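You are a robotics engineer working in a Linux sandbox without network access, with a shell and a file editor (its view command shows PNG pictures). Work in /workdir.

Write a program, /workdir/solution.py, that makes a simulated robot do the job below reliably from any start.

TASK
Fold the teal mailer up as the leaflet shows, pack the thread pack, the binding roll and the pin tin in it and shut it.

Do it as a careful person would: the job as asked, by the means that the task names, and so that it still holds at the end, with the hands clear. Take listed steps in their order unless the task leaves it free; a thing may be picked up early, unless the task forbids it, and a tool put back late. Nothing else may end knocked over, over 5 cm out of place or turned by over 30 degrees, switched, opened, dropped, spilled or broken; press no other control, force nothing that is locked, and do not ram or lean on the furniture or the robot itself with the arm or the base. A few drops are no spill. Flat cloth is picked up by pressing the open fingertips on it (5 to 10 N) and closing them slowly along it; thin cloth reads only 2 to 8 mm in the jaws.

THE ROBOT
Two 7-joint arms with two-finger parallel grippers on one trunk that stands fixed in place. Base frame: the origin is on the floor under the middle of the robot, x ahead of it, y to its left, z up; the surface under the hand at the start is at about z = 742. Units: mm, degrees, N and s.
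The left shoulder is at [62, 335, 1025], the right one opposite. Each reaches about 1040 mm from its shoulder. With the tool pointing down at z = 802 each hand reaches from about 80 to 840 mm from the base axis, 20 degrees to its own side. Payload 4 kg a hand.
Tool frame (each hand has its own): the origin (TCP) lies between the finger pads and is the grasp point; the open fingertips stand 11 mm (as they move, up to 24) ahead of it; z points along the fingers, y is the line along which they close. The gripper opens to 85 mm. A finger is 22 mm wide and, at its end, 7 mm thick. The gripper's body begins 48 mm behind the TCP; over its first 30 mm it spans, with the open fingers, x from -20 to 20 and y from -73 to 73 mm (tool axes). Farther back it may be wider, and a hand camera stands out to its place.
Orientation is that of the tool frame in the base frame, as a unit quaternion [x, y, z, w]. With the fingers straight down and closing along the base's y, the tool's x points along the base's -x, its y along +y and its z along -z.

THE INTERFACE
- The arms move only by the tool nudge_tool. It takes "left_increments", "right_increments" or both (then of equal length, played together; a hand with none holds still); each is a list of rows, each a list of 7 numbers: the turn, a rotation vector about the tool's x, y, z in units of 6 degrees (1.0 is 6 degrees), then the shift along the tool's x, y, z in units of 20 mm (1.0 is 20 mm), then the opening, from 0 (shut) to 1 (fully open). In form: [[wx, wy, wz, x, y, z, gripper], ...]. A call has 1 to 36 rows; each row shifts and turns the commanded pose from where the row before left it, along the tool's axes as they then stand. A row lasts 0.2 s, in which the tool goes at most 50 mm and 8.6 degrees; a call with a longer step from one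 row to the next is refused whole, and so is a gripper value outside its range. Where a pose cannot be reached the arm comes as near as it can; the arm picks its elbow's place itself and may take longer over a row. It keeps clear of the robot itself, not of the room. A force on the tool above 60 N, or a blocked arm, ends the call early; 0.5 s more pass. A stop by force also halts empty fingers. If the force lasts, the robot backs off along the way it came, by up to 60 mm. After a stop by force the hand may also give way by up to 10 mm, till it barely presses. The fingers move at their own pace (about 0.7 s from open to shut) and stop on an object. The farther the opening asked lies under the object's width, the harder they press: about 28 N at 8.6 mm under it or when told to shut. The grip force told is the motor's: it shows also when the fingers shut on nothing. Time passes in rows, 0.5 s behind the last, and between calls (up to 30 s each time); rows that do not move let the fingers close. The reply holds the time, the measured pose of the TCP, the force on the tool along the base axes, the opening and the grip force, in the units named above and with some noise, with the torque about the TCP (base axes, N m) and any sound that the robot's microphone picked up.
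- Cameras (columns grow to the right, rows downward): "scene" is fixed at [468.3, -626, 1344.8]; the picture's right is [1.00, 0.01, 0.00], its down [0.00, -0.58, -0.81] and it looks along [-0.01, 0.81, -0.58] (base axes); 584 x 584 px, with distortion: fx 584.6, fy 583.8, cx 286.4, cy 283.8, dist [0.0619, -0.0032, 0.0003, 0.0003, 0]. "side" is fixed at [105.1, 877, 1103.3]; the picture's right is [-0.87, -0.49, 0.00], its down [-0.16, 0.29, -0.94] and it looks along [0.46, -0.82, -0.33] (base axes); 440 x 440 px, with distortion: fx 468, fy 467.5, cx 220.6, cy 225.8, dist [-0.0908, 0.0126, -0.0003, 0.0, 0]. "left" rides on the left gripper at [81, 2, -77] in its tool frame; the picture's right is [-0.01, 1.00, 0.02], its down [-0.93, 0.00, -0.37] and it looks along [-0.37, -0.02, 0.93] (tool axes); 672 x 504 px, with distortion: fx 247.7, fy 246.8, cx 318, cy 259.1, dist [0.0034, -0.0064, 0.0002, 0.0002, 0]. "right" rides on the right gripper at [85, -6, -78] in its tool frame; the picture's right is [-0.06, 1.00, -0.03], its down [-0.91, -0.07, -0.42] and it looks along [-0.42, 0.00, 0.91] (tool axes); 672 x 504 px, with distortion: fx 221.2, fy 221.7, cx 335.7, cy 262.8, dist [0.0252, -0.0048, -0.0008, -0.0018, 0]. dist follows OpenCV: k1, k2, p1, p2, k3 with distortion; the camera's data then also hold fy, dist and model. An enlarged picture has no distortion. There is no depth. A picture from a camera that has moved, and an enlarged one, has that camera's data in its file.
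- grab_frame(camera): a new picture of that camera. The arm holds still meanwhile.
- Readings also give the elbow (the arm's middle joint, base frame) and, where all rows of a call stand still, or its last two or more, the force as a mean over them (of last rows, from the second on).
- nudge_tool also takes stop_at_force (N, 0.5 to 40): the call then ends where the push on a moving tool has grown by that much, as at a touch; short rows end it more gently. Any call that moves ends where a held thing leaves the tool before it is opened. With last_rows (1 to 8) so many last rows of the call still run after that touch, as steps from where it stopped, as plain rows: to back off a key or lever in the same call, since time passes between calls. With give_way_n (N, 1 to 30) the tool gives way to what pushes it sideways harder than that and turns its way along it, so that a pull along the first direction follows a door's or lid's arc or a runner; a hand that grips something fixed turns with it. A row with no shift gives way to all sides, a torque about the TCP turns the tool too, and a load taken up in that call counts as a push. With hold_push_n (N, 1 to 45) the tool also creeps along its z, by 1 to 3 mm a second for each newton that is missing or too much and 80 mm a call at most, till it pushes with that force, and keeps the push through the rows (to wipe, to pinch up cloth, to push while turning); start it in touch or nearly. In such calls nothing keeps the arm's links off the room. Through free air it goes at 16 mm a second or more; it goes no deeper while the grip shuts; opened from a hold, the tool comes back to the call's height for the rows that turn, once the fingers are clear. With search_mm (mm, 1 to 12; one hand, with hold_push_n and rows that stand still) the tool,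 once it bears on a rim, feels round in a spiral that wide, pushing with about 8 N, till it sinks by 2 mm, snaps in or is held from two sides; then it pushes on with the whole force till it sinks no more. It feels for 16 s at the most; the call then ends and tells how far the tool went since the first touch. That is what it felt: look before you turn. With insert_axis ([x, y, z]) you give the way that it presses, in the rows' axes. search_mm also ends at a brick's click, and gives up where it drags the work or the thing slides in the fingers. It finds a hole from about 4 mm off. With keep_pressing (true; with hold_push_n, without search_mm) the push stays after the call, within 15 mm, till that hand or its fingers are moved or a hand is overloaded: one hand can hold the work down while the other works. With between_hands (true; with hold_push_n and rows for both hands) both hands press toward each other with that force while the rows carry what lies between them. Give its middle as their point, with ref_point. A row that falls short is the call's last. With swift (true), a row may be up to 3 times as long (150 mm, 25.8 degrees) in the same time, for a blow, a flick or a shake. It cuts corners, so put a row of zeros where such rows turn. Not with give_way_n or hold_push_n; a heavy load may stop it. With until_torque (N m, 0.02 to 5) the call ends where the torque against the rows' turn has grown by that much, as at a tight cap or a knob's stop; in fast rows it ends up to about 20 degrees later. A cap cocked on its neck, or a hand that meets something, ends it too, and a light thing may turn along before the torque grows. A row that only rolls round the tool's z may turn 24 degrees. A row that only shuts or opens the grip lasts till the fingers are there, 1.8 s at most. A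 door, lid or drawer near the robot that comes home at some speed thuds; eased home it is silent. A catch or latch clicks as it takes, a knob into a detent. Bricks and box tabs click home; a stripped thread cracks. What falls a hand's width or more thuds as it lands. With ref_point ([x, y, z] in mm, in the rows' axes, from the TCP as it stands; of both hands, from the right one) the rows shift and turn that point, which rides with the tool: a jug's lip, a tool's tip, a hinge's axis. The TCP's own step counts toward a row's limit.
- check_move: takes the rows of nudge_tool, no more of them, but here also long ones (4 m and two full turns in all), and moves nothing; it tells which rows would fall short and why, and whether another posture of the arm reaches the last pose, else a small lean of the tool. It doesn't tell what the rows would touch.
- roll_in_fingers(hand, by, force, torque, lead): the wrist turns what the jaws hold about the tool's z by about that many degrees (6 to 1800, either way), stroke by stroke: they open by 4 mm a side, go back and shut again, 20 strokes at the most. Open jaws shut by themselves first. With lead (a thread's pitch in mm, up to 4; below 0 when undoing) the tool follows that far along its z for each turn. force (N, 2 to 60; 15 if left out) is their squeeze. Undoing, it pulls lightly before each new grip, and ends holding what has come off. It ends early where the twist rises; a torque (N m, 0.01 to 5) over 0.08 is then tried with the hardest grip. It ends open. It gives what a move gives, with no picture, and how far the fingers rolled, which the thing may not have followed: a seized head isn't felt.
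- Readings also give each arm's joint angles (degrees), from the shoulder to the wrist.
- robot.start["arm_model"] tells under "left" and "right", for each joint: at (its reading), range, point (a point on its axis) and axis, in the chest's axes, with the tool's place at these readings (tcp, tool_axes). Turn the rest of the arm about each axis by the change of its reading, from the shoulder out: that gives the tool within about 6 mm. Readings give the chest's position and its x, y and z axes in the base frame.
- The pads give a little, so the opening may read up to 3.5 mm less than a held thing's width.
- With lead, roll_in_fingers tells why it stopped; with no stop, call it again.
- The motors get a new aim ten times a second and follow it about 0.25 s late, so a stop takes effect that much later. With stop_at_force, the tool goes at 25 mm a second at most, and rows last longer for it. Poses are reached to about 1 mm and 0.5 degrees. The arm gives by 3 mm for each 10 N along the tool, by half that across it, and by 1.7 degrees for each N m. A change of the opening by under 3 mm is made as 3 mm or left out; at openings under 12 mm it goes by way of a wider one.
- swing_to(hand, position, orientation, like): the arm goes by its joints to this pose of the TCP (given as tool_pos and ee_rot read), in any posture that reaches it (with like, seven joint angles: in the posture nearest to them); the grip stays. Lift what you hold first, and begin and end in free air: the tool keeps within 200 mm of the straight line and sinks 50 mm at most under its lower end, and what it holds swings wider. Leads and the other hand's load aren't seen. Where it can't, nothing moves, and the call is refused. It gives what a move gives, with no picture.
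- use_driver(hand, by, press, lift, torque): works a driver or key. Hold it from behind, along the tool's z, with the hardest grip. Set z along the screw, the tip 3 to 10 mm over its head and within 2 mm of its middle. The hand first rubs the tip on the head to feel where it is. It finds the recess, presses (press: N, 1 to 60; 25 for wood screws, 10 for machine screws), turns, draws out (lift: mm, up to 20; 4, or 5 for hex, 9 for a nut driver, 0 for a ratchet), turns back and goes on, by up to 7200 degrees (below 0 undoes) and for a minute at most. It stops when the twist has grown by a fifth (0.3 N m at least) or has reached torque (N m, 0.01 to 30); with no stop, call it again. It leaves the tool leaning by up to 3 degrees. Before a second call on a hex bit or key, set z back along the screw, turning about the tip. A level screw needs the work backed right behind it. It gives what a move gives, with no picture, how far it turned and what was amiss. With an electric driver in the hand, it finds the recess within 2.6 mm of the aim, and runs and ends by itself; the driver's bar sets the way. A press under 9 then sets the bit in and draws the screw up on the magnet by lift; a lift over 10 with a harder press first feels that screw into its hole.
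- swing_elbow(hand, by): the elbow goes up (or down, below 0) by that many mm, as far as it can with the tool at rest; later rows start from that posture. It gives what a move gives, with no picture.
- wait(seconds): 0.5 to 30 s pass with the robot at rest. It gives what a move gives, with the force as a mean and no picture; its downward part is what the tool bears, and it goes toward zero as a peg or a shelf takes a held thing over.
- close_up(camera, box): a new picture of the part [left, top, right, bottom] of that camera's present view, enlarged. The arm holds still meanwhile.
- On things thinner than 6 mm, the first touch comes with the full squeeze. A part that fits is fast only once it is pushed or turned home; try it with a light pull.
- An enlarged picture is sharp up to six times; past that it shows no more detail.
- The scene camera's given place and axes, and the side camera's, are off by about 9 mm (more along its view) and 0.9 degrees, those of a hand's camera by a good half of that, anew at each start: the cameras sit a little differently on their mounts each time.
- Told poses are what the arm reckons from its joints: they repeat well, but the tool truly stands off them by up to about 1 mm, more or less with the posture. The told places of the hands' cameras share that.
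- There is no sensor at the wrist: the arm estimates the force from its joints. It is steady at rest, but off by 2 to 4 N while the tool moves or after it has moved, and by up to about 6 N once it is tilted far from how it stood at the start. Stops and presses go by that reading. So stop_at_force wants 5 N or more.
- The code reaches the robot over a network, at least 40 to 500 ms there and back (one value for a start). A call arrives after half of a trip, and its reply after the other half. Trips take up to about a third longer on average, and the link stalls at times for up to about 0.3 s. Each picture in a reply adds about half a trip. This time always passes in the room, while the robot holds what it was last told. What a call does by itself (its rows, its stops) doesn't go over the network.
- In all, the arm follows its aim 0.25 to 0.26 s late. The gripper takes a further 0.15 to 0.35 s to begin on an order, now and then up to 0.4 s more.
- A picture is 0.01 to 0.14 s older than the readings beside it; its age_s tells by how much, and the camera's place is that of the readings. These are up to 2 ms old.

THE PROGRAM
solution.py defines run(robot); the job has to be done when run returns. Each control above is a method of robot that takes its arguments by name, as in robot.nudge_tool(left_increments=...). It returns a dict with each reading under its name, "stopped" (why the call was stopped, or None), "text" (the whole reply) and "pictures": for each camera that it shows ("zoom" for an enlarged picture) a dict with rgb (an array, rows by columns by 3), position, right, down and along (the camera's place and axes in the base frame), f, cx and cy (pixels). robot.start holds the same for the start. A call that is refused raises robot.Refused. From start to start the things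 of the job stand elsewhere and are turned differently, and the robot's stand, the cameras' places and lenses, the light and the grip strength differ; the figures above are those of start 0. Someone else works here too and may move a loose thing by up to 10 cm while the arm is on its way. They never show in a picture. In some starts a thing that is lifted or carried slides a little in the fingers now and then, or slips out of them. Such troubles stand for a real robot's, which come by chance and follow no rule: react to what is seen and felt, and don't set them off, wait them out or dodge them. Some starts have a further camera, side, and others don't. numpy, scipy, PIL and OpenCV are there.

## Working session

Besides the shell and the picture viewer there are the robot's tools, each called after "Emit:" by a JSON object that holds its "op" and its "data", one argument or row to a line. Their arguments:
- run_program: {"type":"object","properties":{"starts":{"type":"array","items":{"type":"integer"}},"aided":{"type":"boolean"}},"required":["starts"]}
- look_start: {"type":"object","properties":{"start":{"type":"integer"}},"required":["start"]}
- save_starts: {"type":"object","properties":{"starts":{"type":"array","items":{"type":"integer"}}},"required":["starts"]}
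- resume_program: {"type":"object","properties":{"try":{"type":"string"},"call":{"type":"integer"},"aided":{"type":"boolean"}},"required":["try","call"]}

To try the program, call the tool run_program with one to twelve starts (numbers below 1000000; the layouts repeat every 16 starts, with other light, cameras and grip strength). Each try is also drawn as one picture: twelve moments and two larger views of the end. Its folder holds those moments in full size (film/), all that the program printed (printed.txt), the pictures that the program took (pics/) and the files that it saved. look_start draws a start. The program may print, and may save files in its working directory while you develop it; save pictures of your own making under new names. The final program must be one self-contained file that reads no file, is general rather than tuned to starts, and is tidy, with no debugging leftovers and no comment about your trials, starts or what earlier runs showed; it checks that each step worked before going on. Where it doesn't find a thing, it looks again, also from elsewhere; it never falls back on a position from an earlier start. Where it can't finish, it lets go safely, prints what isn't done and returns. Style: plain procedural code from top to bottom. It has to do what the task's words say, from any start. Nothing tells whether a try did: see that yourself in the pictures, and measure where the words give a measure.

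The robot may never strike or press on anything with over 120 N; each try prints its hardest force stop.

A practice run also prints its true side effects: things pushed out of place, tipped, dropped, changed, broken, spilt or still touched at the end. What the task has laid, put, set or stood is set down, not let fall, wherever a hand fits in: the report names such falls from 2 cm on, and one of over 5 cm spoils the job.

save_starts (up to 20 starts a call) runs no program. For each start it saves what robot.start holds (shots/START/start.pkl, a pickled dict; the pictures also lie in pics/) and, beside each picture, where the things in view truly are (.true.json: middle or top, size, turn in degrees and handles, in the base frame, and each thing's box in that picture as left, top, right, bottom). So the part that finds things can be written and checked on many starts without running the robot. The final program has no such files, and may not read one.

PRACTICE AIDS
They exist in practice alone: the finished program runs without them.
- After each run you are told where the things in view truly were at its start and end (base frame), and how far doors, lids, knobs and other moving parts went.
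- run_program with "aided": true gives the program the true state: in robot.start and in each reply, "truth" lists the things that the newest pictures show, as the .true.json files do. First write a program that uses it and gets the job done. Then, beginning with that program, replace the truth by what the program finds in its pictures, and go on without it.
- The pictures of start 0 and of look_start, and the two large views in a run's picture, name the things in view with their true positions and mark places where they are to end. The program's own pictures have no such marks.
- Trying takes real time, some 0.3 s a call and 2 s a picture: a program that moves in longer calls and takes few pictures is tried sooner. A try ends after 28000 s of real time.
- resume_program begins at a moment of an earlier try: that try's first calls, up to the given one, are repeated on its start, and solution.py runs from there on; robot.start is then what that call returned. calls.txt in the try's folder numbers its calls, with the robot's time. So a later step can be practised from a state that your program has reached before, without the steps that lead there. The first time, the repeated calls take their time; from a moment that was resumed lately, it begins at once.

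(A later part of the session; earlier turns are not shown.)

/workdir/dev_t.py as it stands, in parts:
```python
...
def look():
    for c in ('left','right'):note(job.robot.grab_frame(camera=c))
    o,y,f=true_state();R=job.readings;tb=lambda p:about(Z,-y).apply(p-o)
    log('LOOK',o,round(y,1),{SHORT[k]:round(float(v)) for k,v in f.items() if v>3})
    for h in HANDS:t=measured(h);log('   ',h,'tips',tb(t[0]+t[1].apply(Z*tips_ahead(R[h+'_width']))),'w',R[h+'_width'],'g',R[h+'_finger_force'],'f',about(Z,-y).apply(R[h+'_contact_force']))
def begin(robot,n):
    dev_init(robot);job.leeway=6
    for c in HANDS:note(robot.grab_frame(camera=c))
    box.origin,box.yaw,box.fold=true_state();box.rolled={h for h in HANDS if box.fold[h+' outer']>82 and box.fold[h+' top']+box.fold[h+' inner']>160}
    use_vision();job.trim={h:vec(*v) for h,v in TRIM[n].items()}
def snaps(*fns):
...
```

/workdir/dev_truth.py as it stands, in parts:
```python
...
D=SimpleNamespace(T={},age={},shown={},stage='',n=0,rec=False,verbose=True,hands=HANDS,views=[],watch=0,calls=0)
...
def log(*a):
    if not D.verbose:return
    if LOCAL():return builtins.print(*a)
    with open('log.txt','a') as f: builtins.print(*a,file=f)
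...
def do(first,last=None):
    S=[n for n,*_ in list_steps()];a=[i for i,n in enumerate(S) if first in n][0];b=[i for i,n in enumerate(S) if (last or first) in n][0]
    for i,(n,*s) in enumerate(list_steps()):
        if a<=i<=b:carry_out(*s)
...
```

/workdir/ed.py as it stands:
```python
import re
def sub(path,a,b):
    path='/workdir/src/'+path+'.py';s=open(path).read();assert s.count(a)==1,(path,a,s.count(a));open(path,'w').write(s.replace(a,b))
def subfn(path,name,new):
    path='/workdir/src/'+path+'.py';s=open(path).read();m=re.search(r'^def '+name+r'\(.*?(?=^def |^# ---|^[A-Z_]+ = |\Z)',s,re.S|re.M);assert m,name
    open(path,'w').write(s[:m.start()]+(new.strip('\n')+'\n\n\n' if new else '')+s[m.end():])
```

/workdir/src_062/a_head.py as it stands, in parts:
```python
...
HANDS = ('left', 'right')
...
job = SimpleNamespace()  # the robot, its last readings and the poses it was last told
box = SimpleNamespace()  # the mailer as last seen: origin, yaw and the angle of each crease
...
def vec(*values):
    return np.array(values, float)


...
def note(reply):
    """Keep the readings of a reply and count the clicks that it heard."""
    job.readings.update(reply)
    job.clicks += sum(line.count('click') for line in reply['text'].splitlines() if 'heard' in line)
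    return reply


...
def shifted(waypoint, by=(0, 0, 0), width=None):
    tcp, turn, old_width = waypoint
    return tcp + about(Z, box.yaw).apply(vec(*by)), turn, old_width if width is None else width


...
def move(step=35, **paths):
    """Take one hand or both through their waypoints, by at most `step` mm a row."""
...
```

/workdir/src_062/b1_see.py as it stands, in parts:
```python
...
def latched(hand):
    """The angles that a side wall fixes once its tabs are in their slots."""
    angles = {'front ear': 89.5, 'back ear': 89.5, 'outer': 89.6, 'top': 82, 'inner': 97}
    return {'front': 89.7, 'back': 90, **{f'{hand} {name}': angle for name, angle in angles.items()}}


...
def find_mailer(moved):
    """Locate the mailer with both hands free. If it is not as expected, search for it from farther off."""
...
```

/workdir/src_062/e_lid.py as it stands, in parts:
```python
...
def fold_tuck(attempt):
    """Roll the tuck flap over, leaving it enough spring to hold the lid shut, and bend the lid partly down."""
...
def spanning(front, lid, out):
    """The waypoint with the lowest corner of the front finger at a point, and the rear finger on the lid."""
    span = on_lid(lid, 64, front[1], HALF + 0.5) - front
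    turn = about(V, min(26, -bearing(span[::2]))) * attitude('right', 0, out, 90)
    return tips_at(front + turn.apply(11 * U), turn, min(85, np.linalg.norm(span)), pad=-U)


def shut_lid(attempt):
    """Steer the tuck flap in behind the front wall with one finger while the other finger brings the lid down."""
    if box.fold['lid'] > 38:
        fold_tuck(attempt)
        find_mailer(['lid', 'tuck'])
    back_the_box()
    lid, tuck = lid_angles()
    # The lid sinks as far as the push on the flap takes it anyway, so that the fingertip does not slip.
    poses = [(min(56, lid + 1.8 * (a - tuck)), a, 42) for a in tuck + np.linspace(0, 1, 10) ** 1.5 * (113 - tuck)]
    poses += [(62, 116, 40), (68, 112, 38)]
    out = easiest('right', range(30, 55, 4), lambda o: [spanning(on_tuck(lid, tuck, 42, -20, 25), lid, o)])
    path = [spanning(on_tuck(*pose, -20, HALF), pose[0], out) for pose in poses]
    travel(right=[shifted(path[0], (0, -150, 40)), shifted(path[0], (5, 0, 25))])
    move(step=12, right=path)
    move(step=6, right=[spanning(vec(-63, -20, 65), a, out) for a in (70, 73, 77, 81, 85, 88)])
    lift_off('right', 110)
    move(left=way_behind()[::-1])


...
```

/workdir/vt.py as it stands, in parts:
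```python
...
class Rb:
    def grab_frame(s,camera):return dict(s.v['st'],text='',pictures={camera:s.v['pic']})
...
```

```bash
cd /workdir && ./pk 6 560
```

```text
== shut_lid 0 call 4
travel t722 l[80,11,35] f[-1,-1,1] w85 | F=90 B=91 lid=23 tuck=46 lfe=90 lo=90 lt=81 li=98 lw=92 rfe=90 ro=90 rt=82 ri=97 rw=92 x=440 y=224 yaw=11
shut_lid t731 r[-25,-11,82] f[-0,-2,3] w53 | lid=63 tuck=116
shut_lid t733 r[-33,-11,72] f[1,0,4] w60 | lid=84 tuck=96
  see1 q0.87 x=439 lid=82 tuck=98
```

```bash
cd /workdir && cat > dev_u.py <<'E'
def t(robot):
    begin(robot,2004);look()
    for c in ('scene',):
        r=robot.close_up(camera=c,box=[200,130,360,290]);note(r)
    log({n:(t.get('now'),t['centre']) for n,t in D.T.items() if 'lid' in n or 'tuck' in n or 'front wall' in n})
    box.yaw=9.9
    snaps('lift_off','t')
    for up in (3,3,5,10,20):move(right=[shifted(job.told['right'],up*Z)])
E
./mk 't(robot)' dev_t.py dev_u.py
```

```text
(no output)
```

Emit:
{"op": "resume_program", "data": {
  "try": "062_start2004",
  "call": 445,
  "aided": true
}}

```text
start 2004: the program ran to its end; ended at 741 s after 16 calls; force stops 0; side effects: kit flap is still touched; picture: runs/070_start2004/film.png
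truly, at the start (base frame, mm): teal mailer middle [395.0, 230.0, 749.0], turned -90.0 degrees; thread pack middle [518.0, -163.0, 765.0], turned 132.0 degrees; teal mailer inside top [399.0, 230.0, 751.0], turned -90.0 degrees; binding roll middle [540.0, -265.0, 766.0], turned 70.0 degrees; pin tin middle [510.0, -61.0, 761.0], turned -174.0 degrees; teal mailer left lid wing middle [570.0, 340.0, 749.0], turned to 0.0 degrees (shut 90.0, open 0.0); order tray middle [530.0, -163.0, 754.0], turned -166.0 degrees; teal mailer left back ear middle [481.0, 352.0, 749.0], turned to 0.0 degrees (shut 90.0, open 0.0); teal mailer lid middle [570.0, 232.0, 749.0], turned to -0.0 degrees (shut 90.0, open 0.0); teal mailer back wall middle [483.0, 231.0, 749.0], turned to -0.0 degrees (shut 90.0, open 0.0); teal mailer tuck flap middle [653.0, 232.0, 749.0], turned to -0.0 degrees (shut 90.0, open 0.0); teal mailer left outer wall middle [394.0, 358.0, 749.0], turned to -0.0 degrees (shut 90.0, open 0.0); teal mailer left wall top middle [394.0, 391.0, 749.0], turned to 0.0 degrees (shut 90.0, open 0.0); teal mailer left inner wall middle [393.0, 424.0, 749.0], turned to 0.0 degrees (shut 90.0, open 0.0); teal mailer right inner wall middle [396.0, 37.0, 749.0], turned to 0.0 degrees (shut 90.0, open 0.0); teal mailer right lid wing middle [572.0, 123.0, 749.0], turned to 0.0 degrees (shut 90.0, open 0.0)
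truly, at the end (base frame, mm): teal mailer middle [441.0, 225.0, 749.0], turned -78.0 degrees; thread pack middle [437.0, 282.0, 764.0], turned -168.0 degrees; binding roll middle [432.0, 227.0, 765.0], turned 63.0 degrees; pin tin middle [455.0, 173.0, 760.0], turned -169.0 degrees; teal mailer back wall middle [498.0, 237.0, 779.0], turned to 91.3 degrees (shut 90.0, open 0.0); teal mailer tuck flap middle [381.0, 213.0, 855.0], turned to 62.9 degrees (shut 90.0, open 0.0); teal mailer lid middle [450.0, 227.0, 838.0], turned to 56.8 degrees (shut 90.0, open 0.0); teal mailer left back ear middle [453.0, 325.0, 777.0], turned to 89.5 degrees (shut 90.0, open 0.0); teal mailer right lid wing middle [456.0, 140.0, 821.0], turned to 92.2 degrees (shut 90.0, open 0.0); teal mailer front wall middle [384.0, 213.0, 778.0], turned to 90.1 degrees (shut 90.0, open 0.0); teal mailer right wall top middle [461.0, 132.0, 809.0], turned to 82.3 degrees (shut 90.0, open 0.0); teal mailer left lid wing middle [420.0, 309.0, 821.0], turned to 92.2 degrees (shut 90.0, open 0.0); teal mailer left wall top middle [422.0, 318.0, 809.0], turned to 81.2 degrees (shut 90.0, open 0.0); teal mailer left outer wall middle [421.0, 322.0, 779.0], turned to 89.6 degrees (shut 90.0, open 0.0); teal mailer right back ear middle [492.0, 139.0, 777.0], turned to 89.5 degrees (shut 90.0, open 0.0); teal mailer right inner wall middle [460.0, 136.0, 780.0], turned to 96.9 degrees (shut 90.0, open 0.0)
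truly, parts that move: teal mailer left lid wing turns from 90 (shut) to 0 (open) degrees: 0 at the start, 0 to 92.3 on the way, 92.2 at the end; teal mailer left back ear turns from 90 (shut) to 0 (open) degrees: 0 at the start, 0 to 89.5 on the way, 89.5 at the end; teal mailer lid turns from 90 (shut) to 0 (open) degrees: -0 at the start, -0 to 79.9 on the way, 56.8 at the end; teal mailer back wall turns from 90 (shut) to 0 (open) degrees: -0 at the start, -0 to 91.3 on the way, 91.3 at the end; teal mailer tuck flap turns from 90 (shut) to 0 (open) degrees: -0 at the start, -0 to 113.7 on the way, 62.9 at the end; teal mailer left outer wall turns from 90 (shut) to 0 (open) degrees: -0 at the start, -0 to 89.6 on the way, 89.6 at the end; teal mailer left wall top turns from 90 (shut) to 0 (open) degrees: 0 at the start, 0 to 81.2 on the way, 81.2 at the end; teal mailer left inner wall turns from 90 (shut) to 0 (open) degrees: 0 at the start, 0 to 98 on the way, 98 at the end
```

```bash
cd /workdir; ./pk 6 560
```

```text
LOOK [442. 225. 748.] 12.1 {'F': 90, 'B': 91, 'lid': 80, 'tuck': 67, 'lbe': 90, 'lo': 90, 'lt': 81, 'li': 98, 'lw': 92, 'rfe': 90, 'ro': 90, 'rt': 82, 'ri': 97, 'rw': 92}
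    left tips [68.7  9.2 34.1] w 85.3 g 0.1 f [-1.  -0.6 -0.4]
    right tips [-33.8  -9.2  74. ] w 58.0 g 1.2 f [0.2 0.2 1. ]
{'teal mailer lid': (79.9, [442.0, 225.0, 817.0]), 'teal mailer tuck flap': (67.1, [374.0, 211.0, 803.0]), 'teal mailer front wall': (90.1, [384.0, 213.0, 778.0]), 'teal mailer right lid win
t t738 r[-34,-10,76] f[0,-1,1] w58 | F=90 B=91 lid=79 tuck=65 lbe=90 lo=90 lt=81 li=98 lw=92 rfe=90 ro=90 rt=82 ri=97 rw=92 x=442 y=225 yaw=12
t t740 r[-34,-10,84] f[1,-2,-0] w58 | lid=75
t t740 r[-34,-9,94] f[-0,-1,0] w58 | lid=69 rbe=90
t t741 r[-34,-10,114] f[1,-3,-0] w58 | lid=57 tuck=63
```

View /workdir/pics/a.jpg

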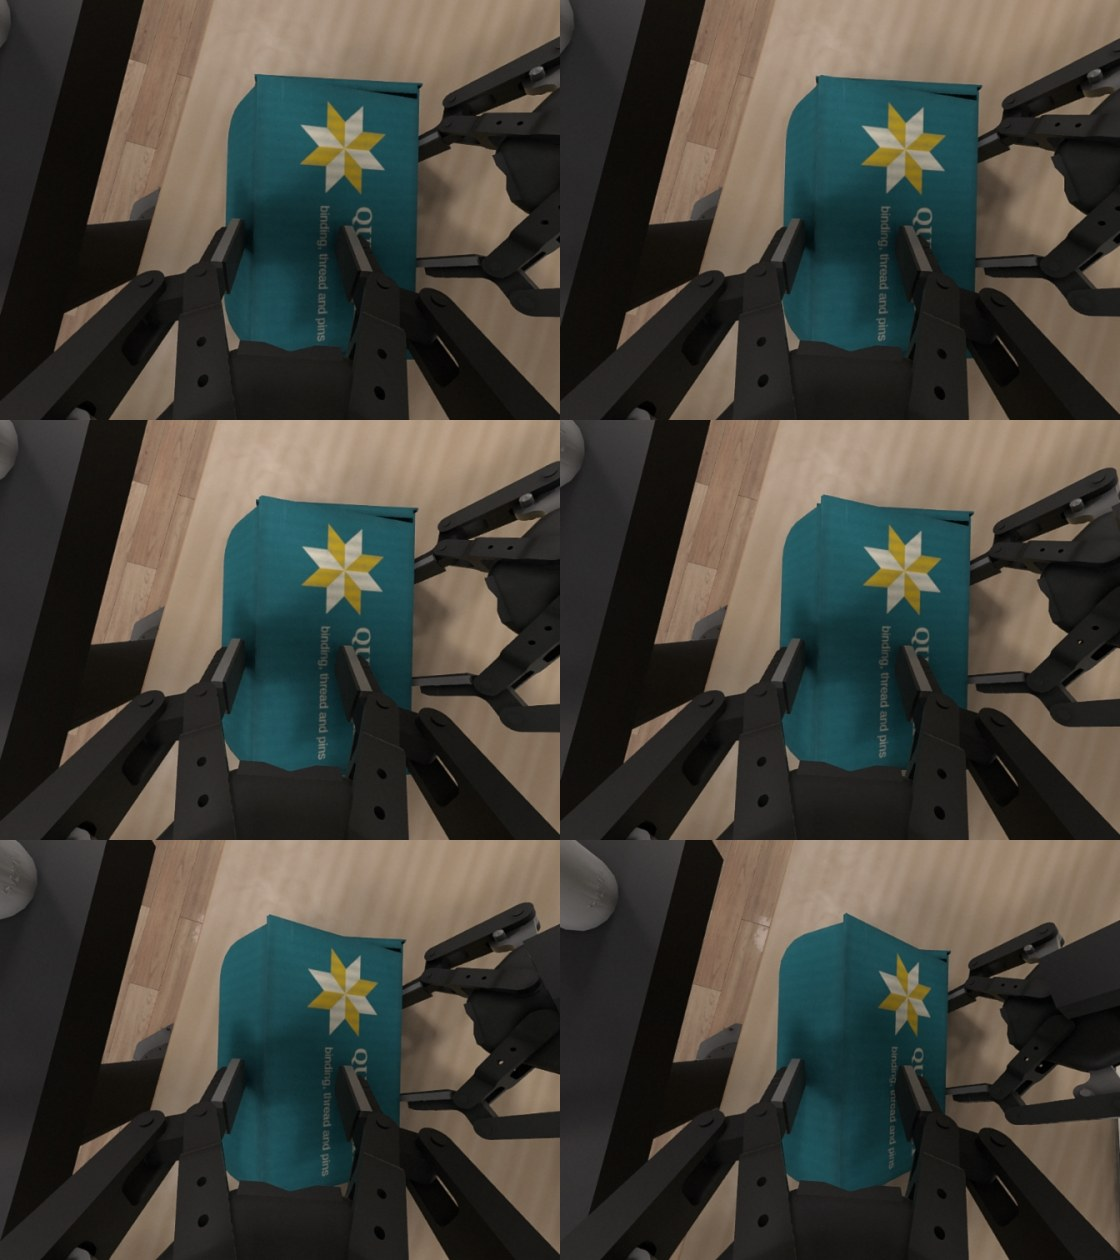

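```bash
cd /workdir && cat > dev_u.py <<'E'
def t(robot):
    begin(robot,2004);look()
    note(robot.grab_frame(camera='scene'))
    log({k:v for k,v in job.readings.items() if k.startswith('right')})
    log(robot.start['text'])
E
./mk 't(robot)' dev_t.py dev_u.py
```

```text
(no output)
```

Emit:
{"op": "resume_program", "data": {
  "try": "062_start2004",
  "call": 460,
  "aided": true
}}

```text
start 2004: the program ran to its end; ended at 762 s after 6 calls; force stops 0; side effects: the hand isn't clear of kit thread; picture: runs/071_start2004/film.png
truly, at the start (base frame, mm): teal mailer middle [395.0, 230.0, 749.0], turned -90.0 degrees; thread pack middle [518.0, -163.0, 765.0], turned 132.0 degrees; teal mailer inside top [399.0, 230.0, 751.0], turned -90.0 degrees; binding roll middle [540.0, -265.0, 766.0], turned 70.0 degrees; pin tin middle [510.0, -61.0, 761.0], turned -174.0 degrees; teal mailer left lid wing middle [570.0, 340.0, 749.0], turned to 0.0 degrees (shut 90.0, open 0.0); order tray middle [530.0, -163.0, 754.0], turned -166.0 degrees; teal mailer left back ear middle [481.0, 352.0, 749.0], turned to 0.0 degrees (shut 90.0, open 0.0); teal mailer lid middle [570.0, 232.0, 749.0], turned to -0.0 degrees (shut 90.0, open 0.0); teal mailer back wall middle [483.0, 231.0, 749.0], turned to -0.0 degrees (shut 90.0, open 0.0); teal mailer tuck flap middle [653.0, 232.0, 749.0], turned to -0.0 degrees (shut 90.0, open 0.0); teal mailer left outer wall middle [394.0, 358.0, 749.0], turned to -0.0 degrees (shut 90.0, open 0.0); teal mailer left wall top middle [394.0, 391.0, 749.0], turned to 0.0 degrees (shut 90.0, open 0.0); teal mailer left inner wall middle [393.0, 424.0, 749.0], turned to 0.0 degrees (shut 90.0, open 0.0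); teal mailer right inner wall middle [396.0, 37.0, 749.0], turned to 0.0 degrees (shut 90.0, open 0.0); teal mailer right lid wing middle [572.0, 123.0, 749.0], turned to 0.0 degrees (shut 90.0, open 0.0)
truly, at the end (base frame, mm): teal mailer middle [439.0, 224.0, 749.0], turned -78.0 degrees; thread pack middle [435.0, 281.0, 764.0], turned -168.0 degrees; binding roll middle [430.0, 226.0, 765.0], turned 63.0 degrees; pin tin middle [454.0, 172.0, 760.0], turned -169.0 degrees; teal mailer back wall middle [496.0, 236.0, 779.0], turned to 91.2 degrees (shut 90.0, open 0.0); teal mailer lid middle [455.0, 228.0, 848.0], turned to 45.5 degrees (shut 90.0, open 0.0); teal mailer left back ear middle [451.0, 324.0, 777.0], turned to 89.5 degrees (shut 90.0, open 0.0); teal mailer left inner wall middle [420.0, 314.0, 780.0], turned to 98.0 degrees (shut 90.0, open 0.0); teal mailer left lid wing middle [422.0, 309.0, 832.0], turned to 92.2 degrees (shut 90.0, open 0.0); teal mailer left wall top middle [420.0, 317.0, 809.0], turned to 81.2 degrees (shut 90.0, open 0.0); teal mailer left outer wall middle [419.0, 321.0, 779.0], turned to 89.6 degrees (shut 90.0, open 0.0); teal mailer right inner wall middle [458.0, 135.0, 780.0], turned to 96.9 degrees (shut 90.0, open 0.0); teal mailer right lid wing middle [457.0, 140.0, 832.0], turned to 92.2 degrees (shut 90.0, open 0.0); teal mailer right wall top middle [459.0, 131.0, 809.0], turned to 82.3 degrees (shut 90.0, open 0.0); teal mailer front wall middle [382.0, 212.0, 778.0], turned to 90.1 degrees (shut 90.0, open 0.0); teal mailer right outer wall middle [459.0, 128.0, 779.0], turned to 89.6 degrees (shut 90.0, open 0.0)
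truly, parts that move: teal mailer left lid wing turns from 90 (shut) to 0 (open) degrees: 0 at the start, 0 to 92.2 on the way, 92.2 at the end; teal mailer left back ear turns from 90 (shut) to 0 (open) degrees: 0 at the start, 0 to 89.5 on the way, 89.5 at the end; teal mailer lid turns from 90 (shut) to 0 (open) degrees: -0 at the start, -0 to 84.8 on the way, 45.5 at the end; teal mailer back wall turns from 90 (shut) to 0 (open) degrees: -0 at the start, -0 to 91.3 on the way, 91.2 at the end; teal mailer tuck flap turns from 90 (shut) to 0 (open) degrees: -0 at the start, -0 to 67.8 on the way, 58.5 at the end; teal mailer left outer wall turns from 90 (shut) to 0 (open) degrees: -0 at the start, -0 to 89.6 on the way, 89.6 at the end; teal mailer left wall top turns from 90 (shut) to 0 (open) degrees: 0 at the start, 0 to 81.2 on the way, 81.2 at the end; teal mailer left inner wall turns from 90 (shut) to 0 (open) degrees: 0 at the start, 0 to 98 on the way, 98 at the end
```

```bash
cd /workdir; W=400 ./pk 2 560 | head -30; cp $(ls runs/$(ls runs | tail -1)/pics/*scene.png | tail -1) pics/b.png
```

```text
LOOK [439. 224. 748.] 12.1 {'F': 90, 'B': 91, 'lid': 46, 'tuck': 58, 'lfe': 90, 'lbe': 90, 'lo': 90, 'lt': 81, 'li': 98, 'lw': 92, 'ro': 90, 'rt': 82, 'ri': 97, 'rw': 92}
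    left tips [69.7 10.2 35. ] w 85.3 g 0.0 f [-0.  -1.6 -0.7]
    right tips [ -86.7 -159.3  118.8] w 49.3 g 0.0 f [ 0.3 -1.8 -2.2]
{'right_tool_pos': [386.8, 28.9, 866.0], 'right_ee_rot': [-0.066, 0.69, 0.714, 0.096], 'right_contact_force': [0.7, -1.7, -2.2], 'right_ft_torque': [0.22, -0.1, 0.15], 'right_width': 49.3, 'right_finger_force': 0.0, 'right_joint angles': [-43.2, 120.9, -77.2, 121.6, 59.4, 8.6, 165.8], 'right_elbow': [317.9, -587.1, 813.9], "right joints allow a turn about the tool's z of": [360.0, -20.0], 'right_m
clock: 760.1
left_tool_pos: [509.7, 252.9, 791.9]
left_ee_rot: [0.951, 0.05, -0.234, 0.193]
left_contact_force: [0.4, -1.7, -0.9]
left_ft_torque: [0.35, 0.14, -0.11]
left_width: 85.3
left_finger_force: 0.0
left_joint angles: [-22.2, 62.8, -36.6, 74.9, 7.4, 74.7, -13.9]
left_elbow: [401.9, 476.9, 1220.9]
right_tool_pos: [386.7, 29.0, 866.0]
right_ee_rot: [-0.066, 0.69, 0.714, 0.096]
right_contact_force: [0.7, -1.6, -2.2]
right_ft_torque: [0.22, -0.11, 0.17]
right_width: 49.3
right_finger_force: 0.1
right_joint angles: [-43.2, 120.9, -77.2, 121.6, 59.4, 8.6, 165.8]
right_elbow: [317.9, -587.1, 813.9]
right joints allow a turn about the tool's z of: [360.0, -20.0]
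the right upper arm leant on something, up to 26 N
chest position: [-0.1, 0.4, 1024.7]
chest axes: [[1.0, 0.0, 0.0002], [0.0, 1.0, -0.0003], [-0.0002, 0.0003, 1.0]]
stops so far: 1
stopped in row 16 (right hand): the arm was blocked (upper arm on something outside); the commanded pose is now the measured one
```

View /workdir/pics/b.png

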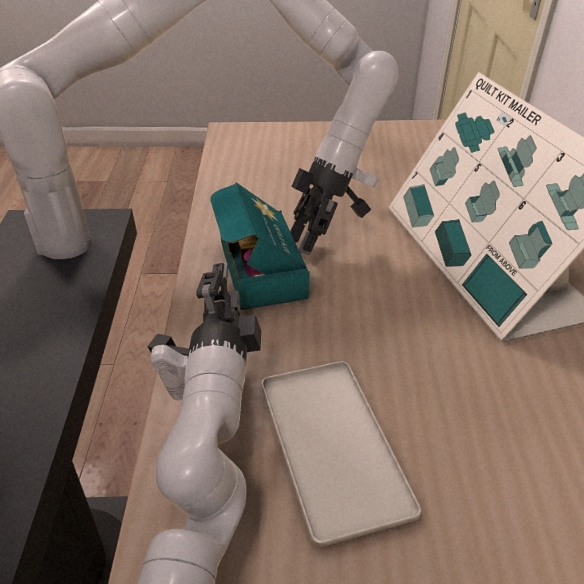

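```bash
cd /workdir; ls runs | sed 's/_start.*//' | uniq | tr '\n' ' '
```

```text
002 003 004 005 006 007 008 009 010 011 012 013 014 015 016 017 018 019 020 021 022 023 024 025 026 027 028 029 030 031 032 033 034 035 036 037 038 039 040 041 042 043 044 045 046 047 048 049 050 051 052 053 054 055 056 057 059 060 061 062 064 065 066 067 068 069 070 071 
```

```bash
cd /workdir
python3 - <<'E'
from ed import *
sub('e_lid',"""    if box.fold['lid'] > 38:
        fold_tuck(attempt)
        find_mailer(['lid', 'tuck'])
""","")
sub('e_lid',"""    move(step=6, right=[spanning(vec(-63, -20, 65), a, out) for a in (70, 73, 77, 81, 85, 88)])
""","""    move(step=6, right=[spanning(vec(u, -20, 65), a, out) for u, a in
                        ((-50, 71), (-53, 74), (-58, 77), (-63, 81), (-63, 85), (-63, 88))])
""")
E
cat > dev_u.py <<'E'
def setbox(x,y,yaw,lid,tuck):
    box.origin=vec(x,y,747);box.yaw=yaw;box.rolled=set(HANDS)
    for h in HANDS:box.fold.update(latched(h));box.fold[h+' wing']=92
    box.fold.update(lid=lid,tuck=tuck)
def t(robot):
    begin(robot,2004);setbox(439.9,224.6,11.7,47,57.4);snaps('shut_lid','lift_off')
    global TRIES
    TRIES=1
    do('shut the lid')
E
./mk 't(robot)' dev_t.py dev_u.py
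```

```text
(no output)
```

Emit:
{"op": "resume_program", "data": {
  "try": "062_start2004",
  "call": 453,
  "aided": true
}}

```text
start 2004: the program ran to its end; ended at 776 s after 24 calls; force stops 0; side effects: none; picture: runs/072_start2004/film.png
truly, at the start (base frame, mm): teal mailer middle [395.0, 230.0, 749.0], turned -90.0 degrees; thread pack middle [518.0, -163.0, 765.0], turned 132.0 degrees; teal mailer inside top [399.0, 230.0, 751.0], turned -90.0 degrees; binding roll middle [540.0, -265.0, 766.0], turned 70.0 degrees; pin tin middle [510.0, -61.0, 761.0], turned -174.0 degrees; teal mailer left lid wing middle [570.0, 340.0, 749.0], turned to 0.0 degrees (shut 90.0, open 0.0); order tray middle [530.0, -163.0, 754.0], turned -166.0 degrees; teal mailer left back ear middle [481.0, 352.0, 749.0], turned to 0.0 degrees (shut 90.0, open 0.0); teal mailer lid middle [570.0, 232.0, 749.0], turned to -0.0 degrees (shut 90.0, open 0.0); teal mailer back wall middle [483.0, 231.0, 749.0], turned to -0.0 degrees (shut 90.0, open 0.0); teal mailer tuck flap middle [653.0, 232.0, 749.0], turned to -0.0 degrees (shut 90.0, open 0.0); teal mailer left outer wall middle [394.0, 358.0, 749.0], turned to -0.0 degrees (shut 90.0, open 0.0); teal mailer left wall top middle [394.0, 391.0, 749.0], turned to 0.0 degrees (shut 90.0, open 0.0); teal mailer left inner wall middle [393.0, 424.0, 749.0], turned to 0.0 degrees (shut 90.0, open 0.0); teal mailer right inner wall middle [396.0, 37.0, 749.0], turned to 0.0 degrees (shut 90.0, open 0.0); teal mailer right lid wing middle [572.0, 123.0, 749.0], turned to 0.0 degrees (shut 90.0, open 0.0)
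truly, at the end (base frame, mm): teal mailer middle [439.0, 224.0, 749.0], turned -78.0 degrees; teal mailer left wall top middle [418.0, 317.0, 809.0], turned to 81.2 degrees (shut 90.0, open 0.0); teal mailer right wall top middle [459.0, 131.0, 809.0], turned to 82.3 degrees (shut 90.0, open 0.0); teal mailer left outer wall middle [417.0, 320.0, 779.0], turned to 89.6 degrees (shut 90.0, open 0.0); teal mailer left lid wing middle [418.0, 308.0, 792.0], turned to 92.2 degrees (shut 90.0, open 0.0); teal mailer right lid wing middle [455.0, 139.0, 792.0], turned to 92.2 degrees (shut 90.0, open 0.0); teal mailer right outer wall middle [460.0, 128.0, 779.0], turned to 89.6 degrees (shut 90.0, open 0.0); teal mailer left inner wall middle [419.0, 313.0, 780.0], turned to 98.0 degrees (shut 90.0, open 0.0); teal mailer right inner wall middle [458.0, 135.0, 780.0], turned to 96.9 degrees (shut 90.0, open 0.0); teal mailer tuck flap middle [384.0, 212.0, 793.0], turned to 95.6 degrees (shut 90.0, open 0.0); teal mailer lid middle [439.0, 224.0, 814.0], turned to 83.4 degrees (shut 90.0, open 0.0); order tray middle [530.0, -162.0, 754.0], turned -166.0 degrees; teal mailer front wall middle [381.0, 211.0, 778.0], turned to 89.6 degrees (shut 90.0, open 0.0); teal mailer back wall middle [496.0, 237.0, 779.0], turned to 91.1 degrees (shut 90.0, open 0.0)
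truly, parts that move: teal mailer left lid wing turns from 90 (shut) to 0 (open) degrees: 0 at the start, 0 to 92.2 on the way, 92.2 at the end; teal mailer left back ear turns from 90 (shut) to 0 (open) degrees: 0 at the start, 0 to 89.5 on the way, 89.5 at the end; teal mailer lid turns from 90 (shut) to 0 (open) degrees: -0 at the start, -0 to 84.8 on the way, 83.4 at the end; teal mailer back wall turns from 90 (shut) to 0 (open) degrees: -0 at the start, -0 to 91.3 on the way, 91.1 at the end; teal mailer tuck flap turns from 90 (shut) to 0 (open) degrees: -0 at the start, -0 to 107.1 on the way, 95.6 at the end; teal mailer left outer wall turns from 90 (shut) to 0 (open) degrees: -0 at the start, -0 to 89.6 on the way, 89.6 at the end; teal mailer left wall top turns from 90 (shut) to 0 (open) degrees: 0 at the start, 0 to 81.2 on the way, 81.2 at the end; teal mailer left inner wall turns from 90 (shut) to 0 (open) degrees: 0 at the start, 0 to 98 on the way, 98 at the end
```

```bash
cd /workdir; ./pk 6 560
```

```text
== shut_lid 0 call 4
travel t751 l[81,11,36] f[-0,-0,-1] w85 | F=90 B=91 lid=46 tuck=58 lbe=90 lo=90 lt=81 li=98 lw=92 ro=90 rt=82 ri=97 rw=92 x=440 y=225 yaw=12
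  see1 q0.79
shut_lid t761 r[-28,-11,83] f[-3,-0,0] w55 | lid=65 tuck=107 lfe=90
shut_lid t763 r[-33,-12,73] f[-0,-1,2] w59 | lid=83 tuck=96
  see2 q0.82 lid=82 tuck=93
```

```bash
cd /workdir && cat drun loc2; cat dry.py | cut -c1-260; grep -h fold_tuck runs/04[578]*/joints.txt | grep right | awk '{print $5}' | sort -n | tail -12 | tr '\n' ' '; grep -l "leant" runs/0[4-7]*/log.txt | head
```

```text
#!/usr/bin/env python3
import sys,os,glob
from dry import *
from multiprocessing import Pool
for f in sorted(glob.glob('src/*.py'))+['dev_truth.py']:exec(open(f).read())
D.verbose=0
def locate(*a):pass
def push_on(h):return 30*(job.told[h][0][2]<box.origin[2]+12 and job.told[h][2]==85)
_r=Sim.reply
def reply(s):
    r=_r(s)
    for h in HANDS:r[h+'_width']=max(6.5,r[h+'_width']);r[h+'_finger_force']=20
    return r
Sim.reply=reply
def like(h,wp,sw):
    q=ik(h,[0,50,-30,90,0,50,60],wp[0],wp[1].as_matrix(),200)[0]
    for i in range(60):
        q[2]-=np.clip(sw-swivel(h,q),-8,8);q=ik(h,q,wp[0],wp[1].as_matrix())[0]
    return q
from tr import truth
use_truth()
def locate(*a):pass
def slide_if(a):
    if not can_reach_behind():slide_mailer(a)
def slide2(a):
    if not at_work_place():slide_mailer(a)
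_look=look_into_box
def look_into_box():
    t=D.T[D.item];t['centre']=list(to_base(vec(*berth(D.item),17)));t['yaw']=box.yaw;_look()
_seat=seat_tabs
def seat_tabs(*a):_seat(*a);job.clicks=1
def one(i):
    T=truth(i);m=T['teal mailer'];L=(*m['centre'][:2],m['foot_top_z'][0],m['yaw']+90)
    r=Sim(L[:3],L[3],[T[n] for n in THINGS]);dev_init(r)
    st=[(lambda a:survey(),(),{}),(start_front_wall,(),{'front':28}),(fold_front_wall,(),{'front':75}),(raise_back_wall,(),{'back':65}),(slide_if,(),{}),(fold_back_wall,(),{'back':75}),(slide2,(),{})]
    st+=[(fold_ears,('left',),{}),(fold_ears,('right',),{'back':63}),(fold_side,('left',),{'back':89,'front':88,'left outer':90,'left top':180}),(press_tabs,('left',),{}),(fold_side,('right',),{}),(press_tabs,('right',),{})]+[(pack,(n,),{}) for n in THINGS]+[(fold_wing,('right',),{}),(fold_wing,('left',),{}),(fold_tuck,(),{'lid':25,'tuck':50}),(shut_lid,(),{}),(press_lid,(),{})]
    out=''
    for f,a,ch in st:
        D.item=a and a[0];r.stage=f.__name__+''.join(x[0] for x in a);f(*a,0);clear_hands();box.fold.update(ch)
        bad={k:v for k,v in r.log[r.stage].items() if v<{'4':3,'7':3,'5':10,'t':-60}.get(k[1],10 if k=='gap' else 3)}
        if bad:out+=f" {r.stage}({' '.join(f'{k}:{v:.0f}' for k,v in bad.items())})"
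    return f"{i} {vec(*job.work_place)} sw{[round(swivel(h,r.q[h])) for h in HANDS]} t{r.t:.0f}"+out
for s in Pool(2).map(one,eval(sys.argv[1]+',') if len(sys.argv)>1 else range(16)):builtins.print(s)
#!/usr/bin/env python3
# loc2 FROM 'code'
import sys,pickle,os,glob
from sim import Sim
for f in sorted(glob.glob('src/*.py'))+['dev_truth.py','x1.py']:exec(compile(open(f).read(),f,'exec'))
use_truth()
r=Sim(state=None if sys.argv[1]=='-' else pickle.load(open('states/'+sys.argv[1],'rb')),**{**dict(c=(430,220,742),yaw=11),**eval('dict('+os.environ.get('P','')+')')})
dev_init(r)
if sys.argv[1]=='-':take_posture()
def save(n):pickle.dump(r.state(),open('states/'+n,'wb'))
try:exec(sys.argv[2])
except Trouble as e:print('TROUBLE',e)
r.save()
"""kinematics-only stand-in for the robot"""
import numpy as np,pickle
from scipy.spatial.transform import Rotation as Rot
from kin import *
RG=np.array(M['left']['range'])
W=np.ones(7)
def ik(h,q,p,R,it=30):
    q=np.array(q,float)
    for i in range(it):
        P,X,t,Q=fk(h,q);e=np.r_[(p-t)/1000,Rot.from_matrix(R@Q.T).as_rotvec()*0.3]
        if np.linalg.norm(e)<2e-4:break
        J=np.vstack([np.cross(X,t-P).T/1000,X.T*0.3]);w=W.copy()
        for k in range(3):
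            dq=np.degrees(w*(J.T@np.linalg.solve(J*w@J.T+1e-4*np.eye(6),e)));bad=((q<=RG[:,0])&(dq<0))|((q>=RG[:,1])&(dq>0))
            if not bad.any():break
            w[bad]=0
        q=np.clip(q+dq*min(1,8/abs(dq).max()),RG[:,0],RG[:,1])
    return q,np.linalg.norm(e)*1000
class Refused(Exception):pass
class Sim:
    Refused=Refused
    def __init__(s,c,yaw,things=()):
        st=pickle.load(open('/workdir/shots/4/start.pkl','rb'));s.q={h:np.array(st[h+'_joint angles']) for h in M};s.c=np.array(c,float);s.yaw=yaw;s.things=list(things)
        s.cmd={h:[fk(h,s.q[h])[2],Rot.from_matrix(fk(h,s.q[h])[3]),1] for h in M};s.t=0;s.stage='';s.log={};s.start=s.reply()
    def reply(s):
        r={'clock':s.t,'stopped':None,'pictures':{},'text':'clock'}
        for h in M:
            p,R,g=s.cmd[h];r.update({h+'_tool_pos':p,h+'_ee_rot':R.as_quat(),h+'_width':g*85,h+'_contact_force':[0,0,0],h+'_finger_force':0,h+'_joint angles':s.q[h].round(),h+'_elbow':fk(h,s.q[h])[0][3]})
        r['truth']=[dict(name='teal mailer',centre=list(s.c),yaw=s.yaw-90,foot_top_z=[s.c[2]])]+s.things;return r
    def note(s,k,v):
        L=s.log.setdefault(s.stage,{});L[k]=min(L.get(k,1e9),v)
    def check(s,hs):
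        for h in hs:
            s.q[h],e=ik(h,s.q[h],s.cmd[h][0],s.cmd[h][1].as_matrix())
            for j,m in enumerate(np.minimum(s.q[h]-RG[:,0],RG[:,1]-s.q[h])):s.note(f'{h[0]}{j+1}',m-(e if m<0.1 else 0))
            c=chain(h,s.q[h])[12:];s.note(h[0]+'elbow',c[0,2]-900);s.note(h[0]+'trunk',np.hypot(c[:,0],c[:,1]).min()-130)
        s.note('gap',gap(*s.q.values())[0]-112)
    def nudge_tool(s,**kw):
        rows={h:kw[h+'_increments'] for h in M if h+'_increments' in kw}
        for i in range(len(next(iter(rows.values())))):
            for h,r in rows.items():s.cmd[h]=[s.cmd[h][0]+s.cmd[h][1].apply(np.array(r[i][3:6])*20),s.cmd[h][1]*Rot.from_rotvec(np.radians(np.array(r[i][:3])*6)),r[i][6]]
            s.check(rows);s.t+=0.2
        import os,re
        if os.environ.get('TR') and re.search(os.environ['TR'],s.stage):print(s.stage,*[f'{h[0]} sw{swivel(h,s.q[h]):.0f} {s.q[h].round().astype(int)}' for h in rows],'gap %.0f %.1f %.1f'%gap(*s.q.values()))
        s.t+=1;return s.reply()
    def wait(s,seconds):return s.reply()
    def snap(s):pass
    def swing_to(s,hand,position,orientation,like=None):
        s.cmd[hand][:2]=[np.array(position),Rot.from_quat(orientation)];s.q[hand]=ik(hand,like,s.cmd[hand][0],s.cmd[hand][1].as_matrix(),100)[0];return s.reply()
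    def swing_elbow(s,hand,by):
        h=hand;q=s.q[h];z=fk(h,q)[0][3][2]+by
        for i in range(25):q[2]+=np.clip((z-fk(h,q)[0][3][2])/6,-4,4);q=ik(h,q,s.cmd[h][0],s.cmd[h][1].as_matrix())[0]
        s.q[h]=q;return s.reply()
96.0 96.0 96.2 96.4 96.7 96.9 97.2 97.3 98.4 98.4 98.9 99.0 runs/071_start2004/log.txt
```

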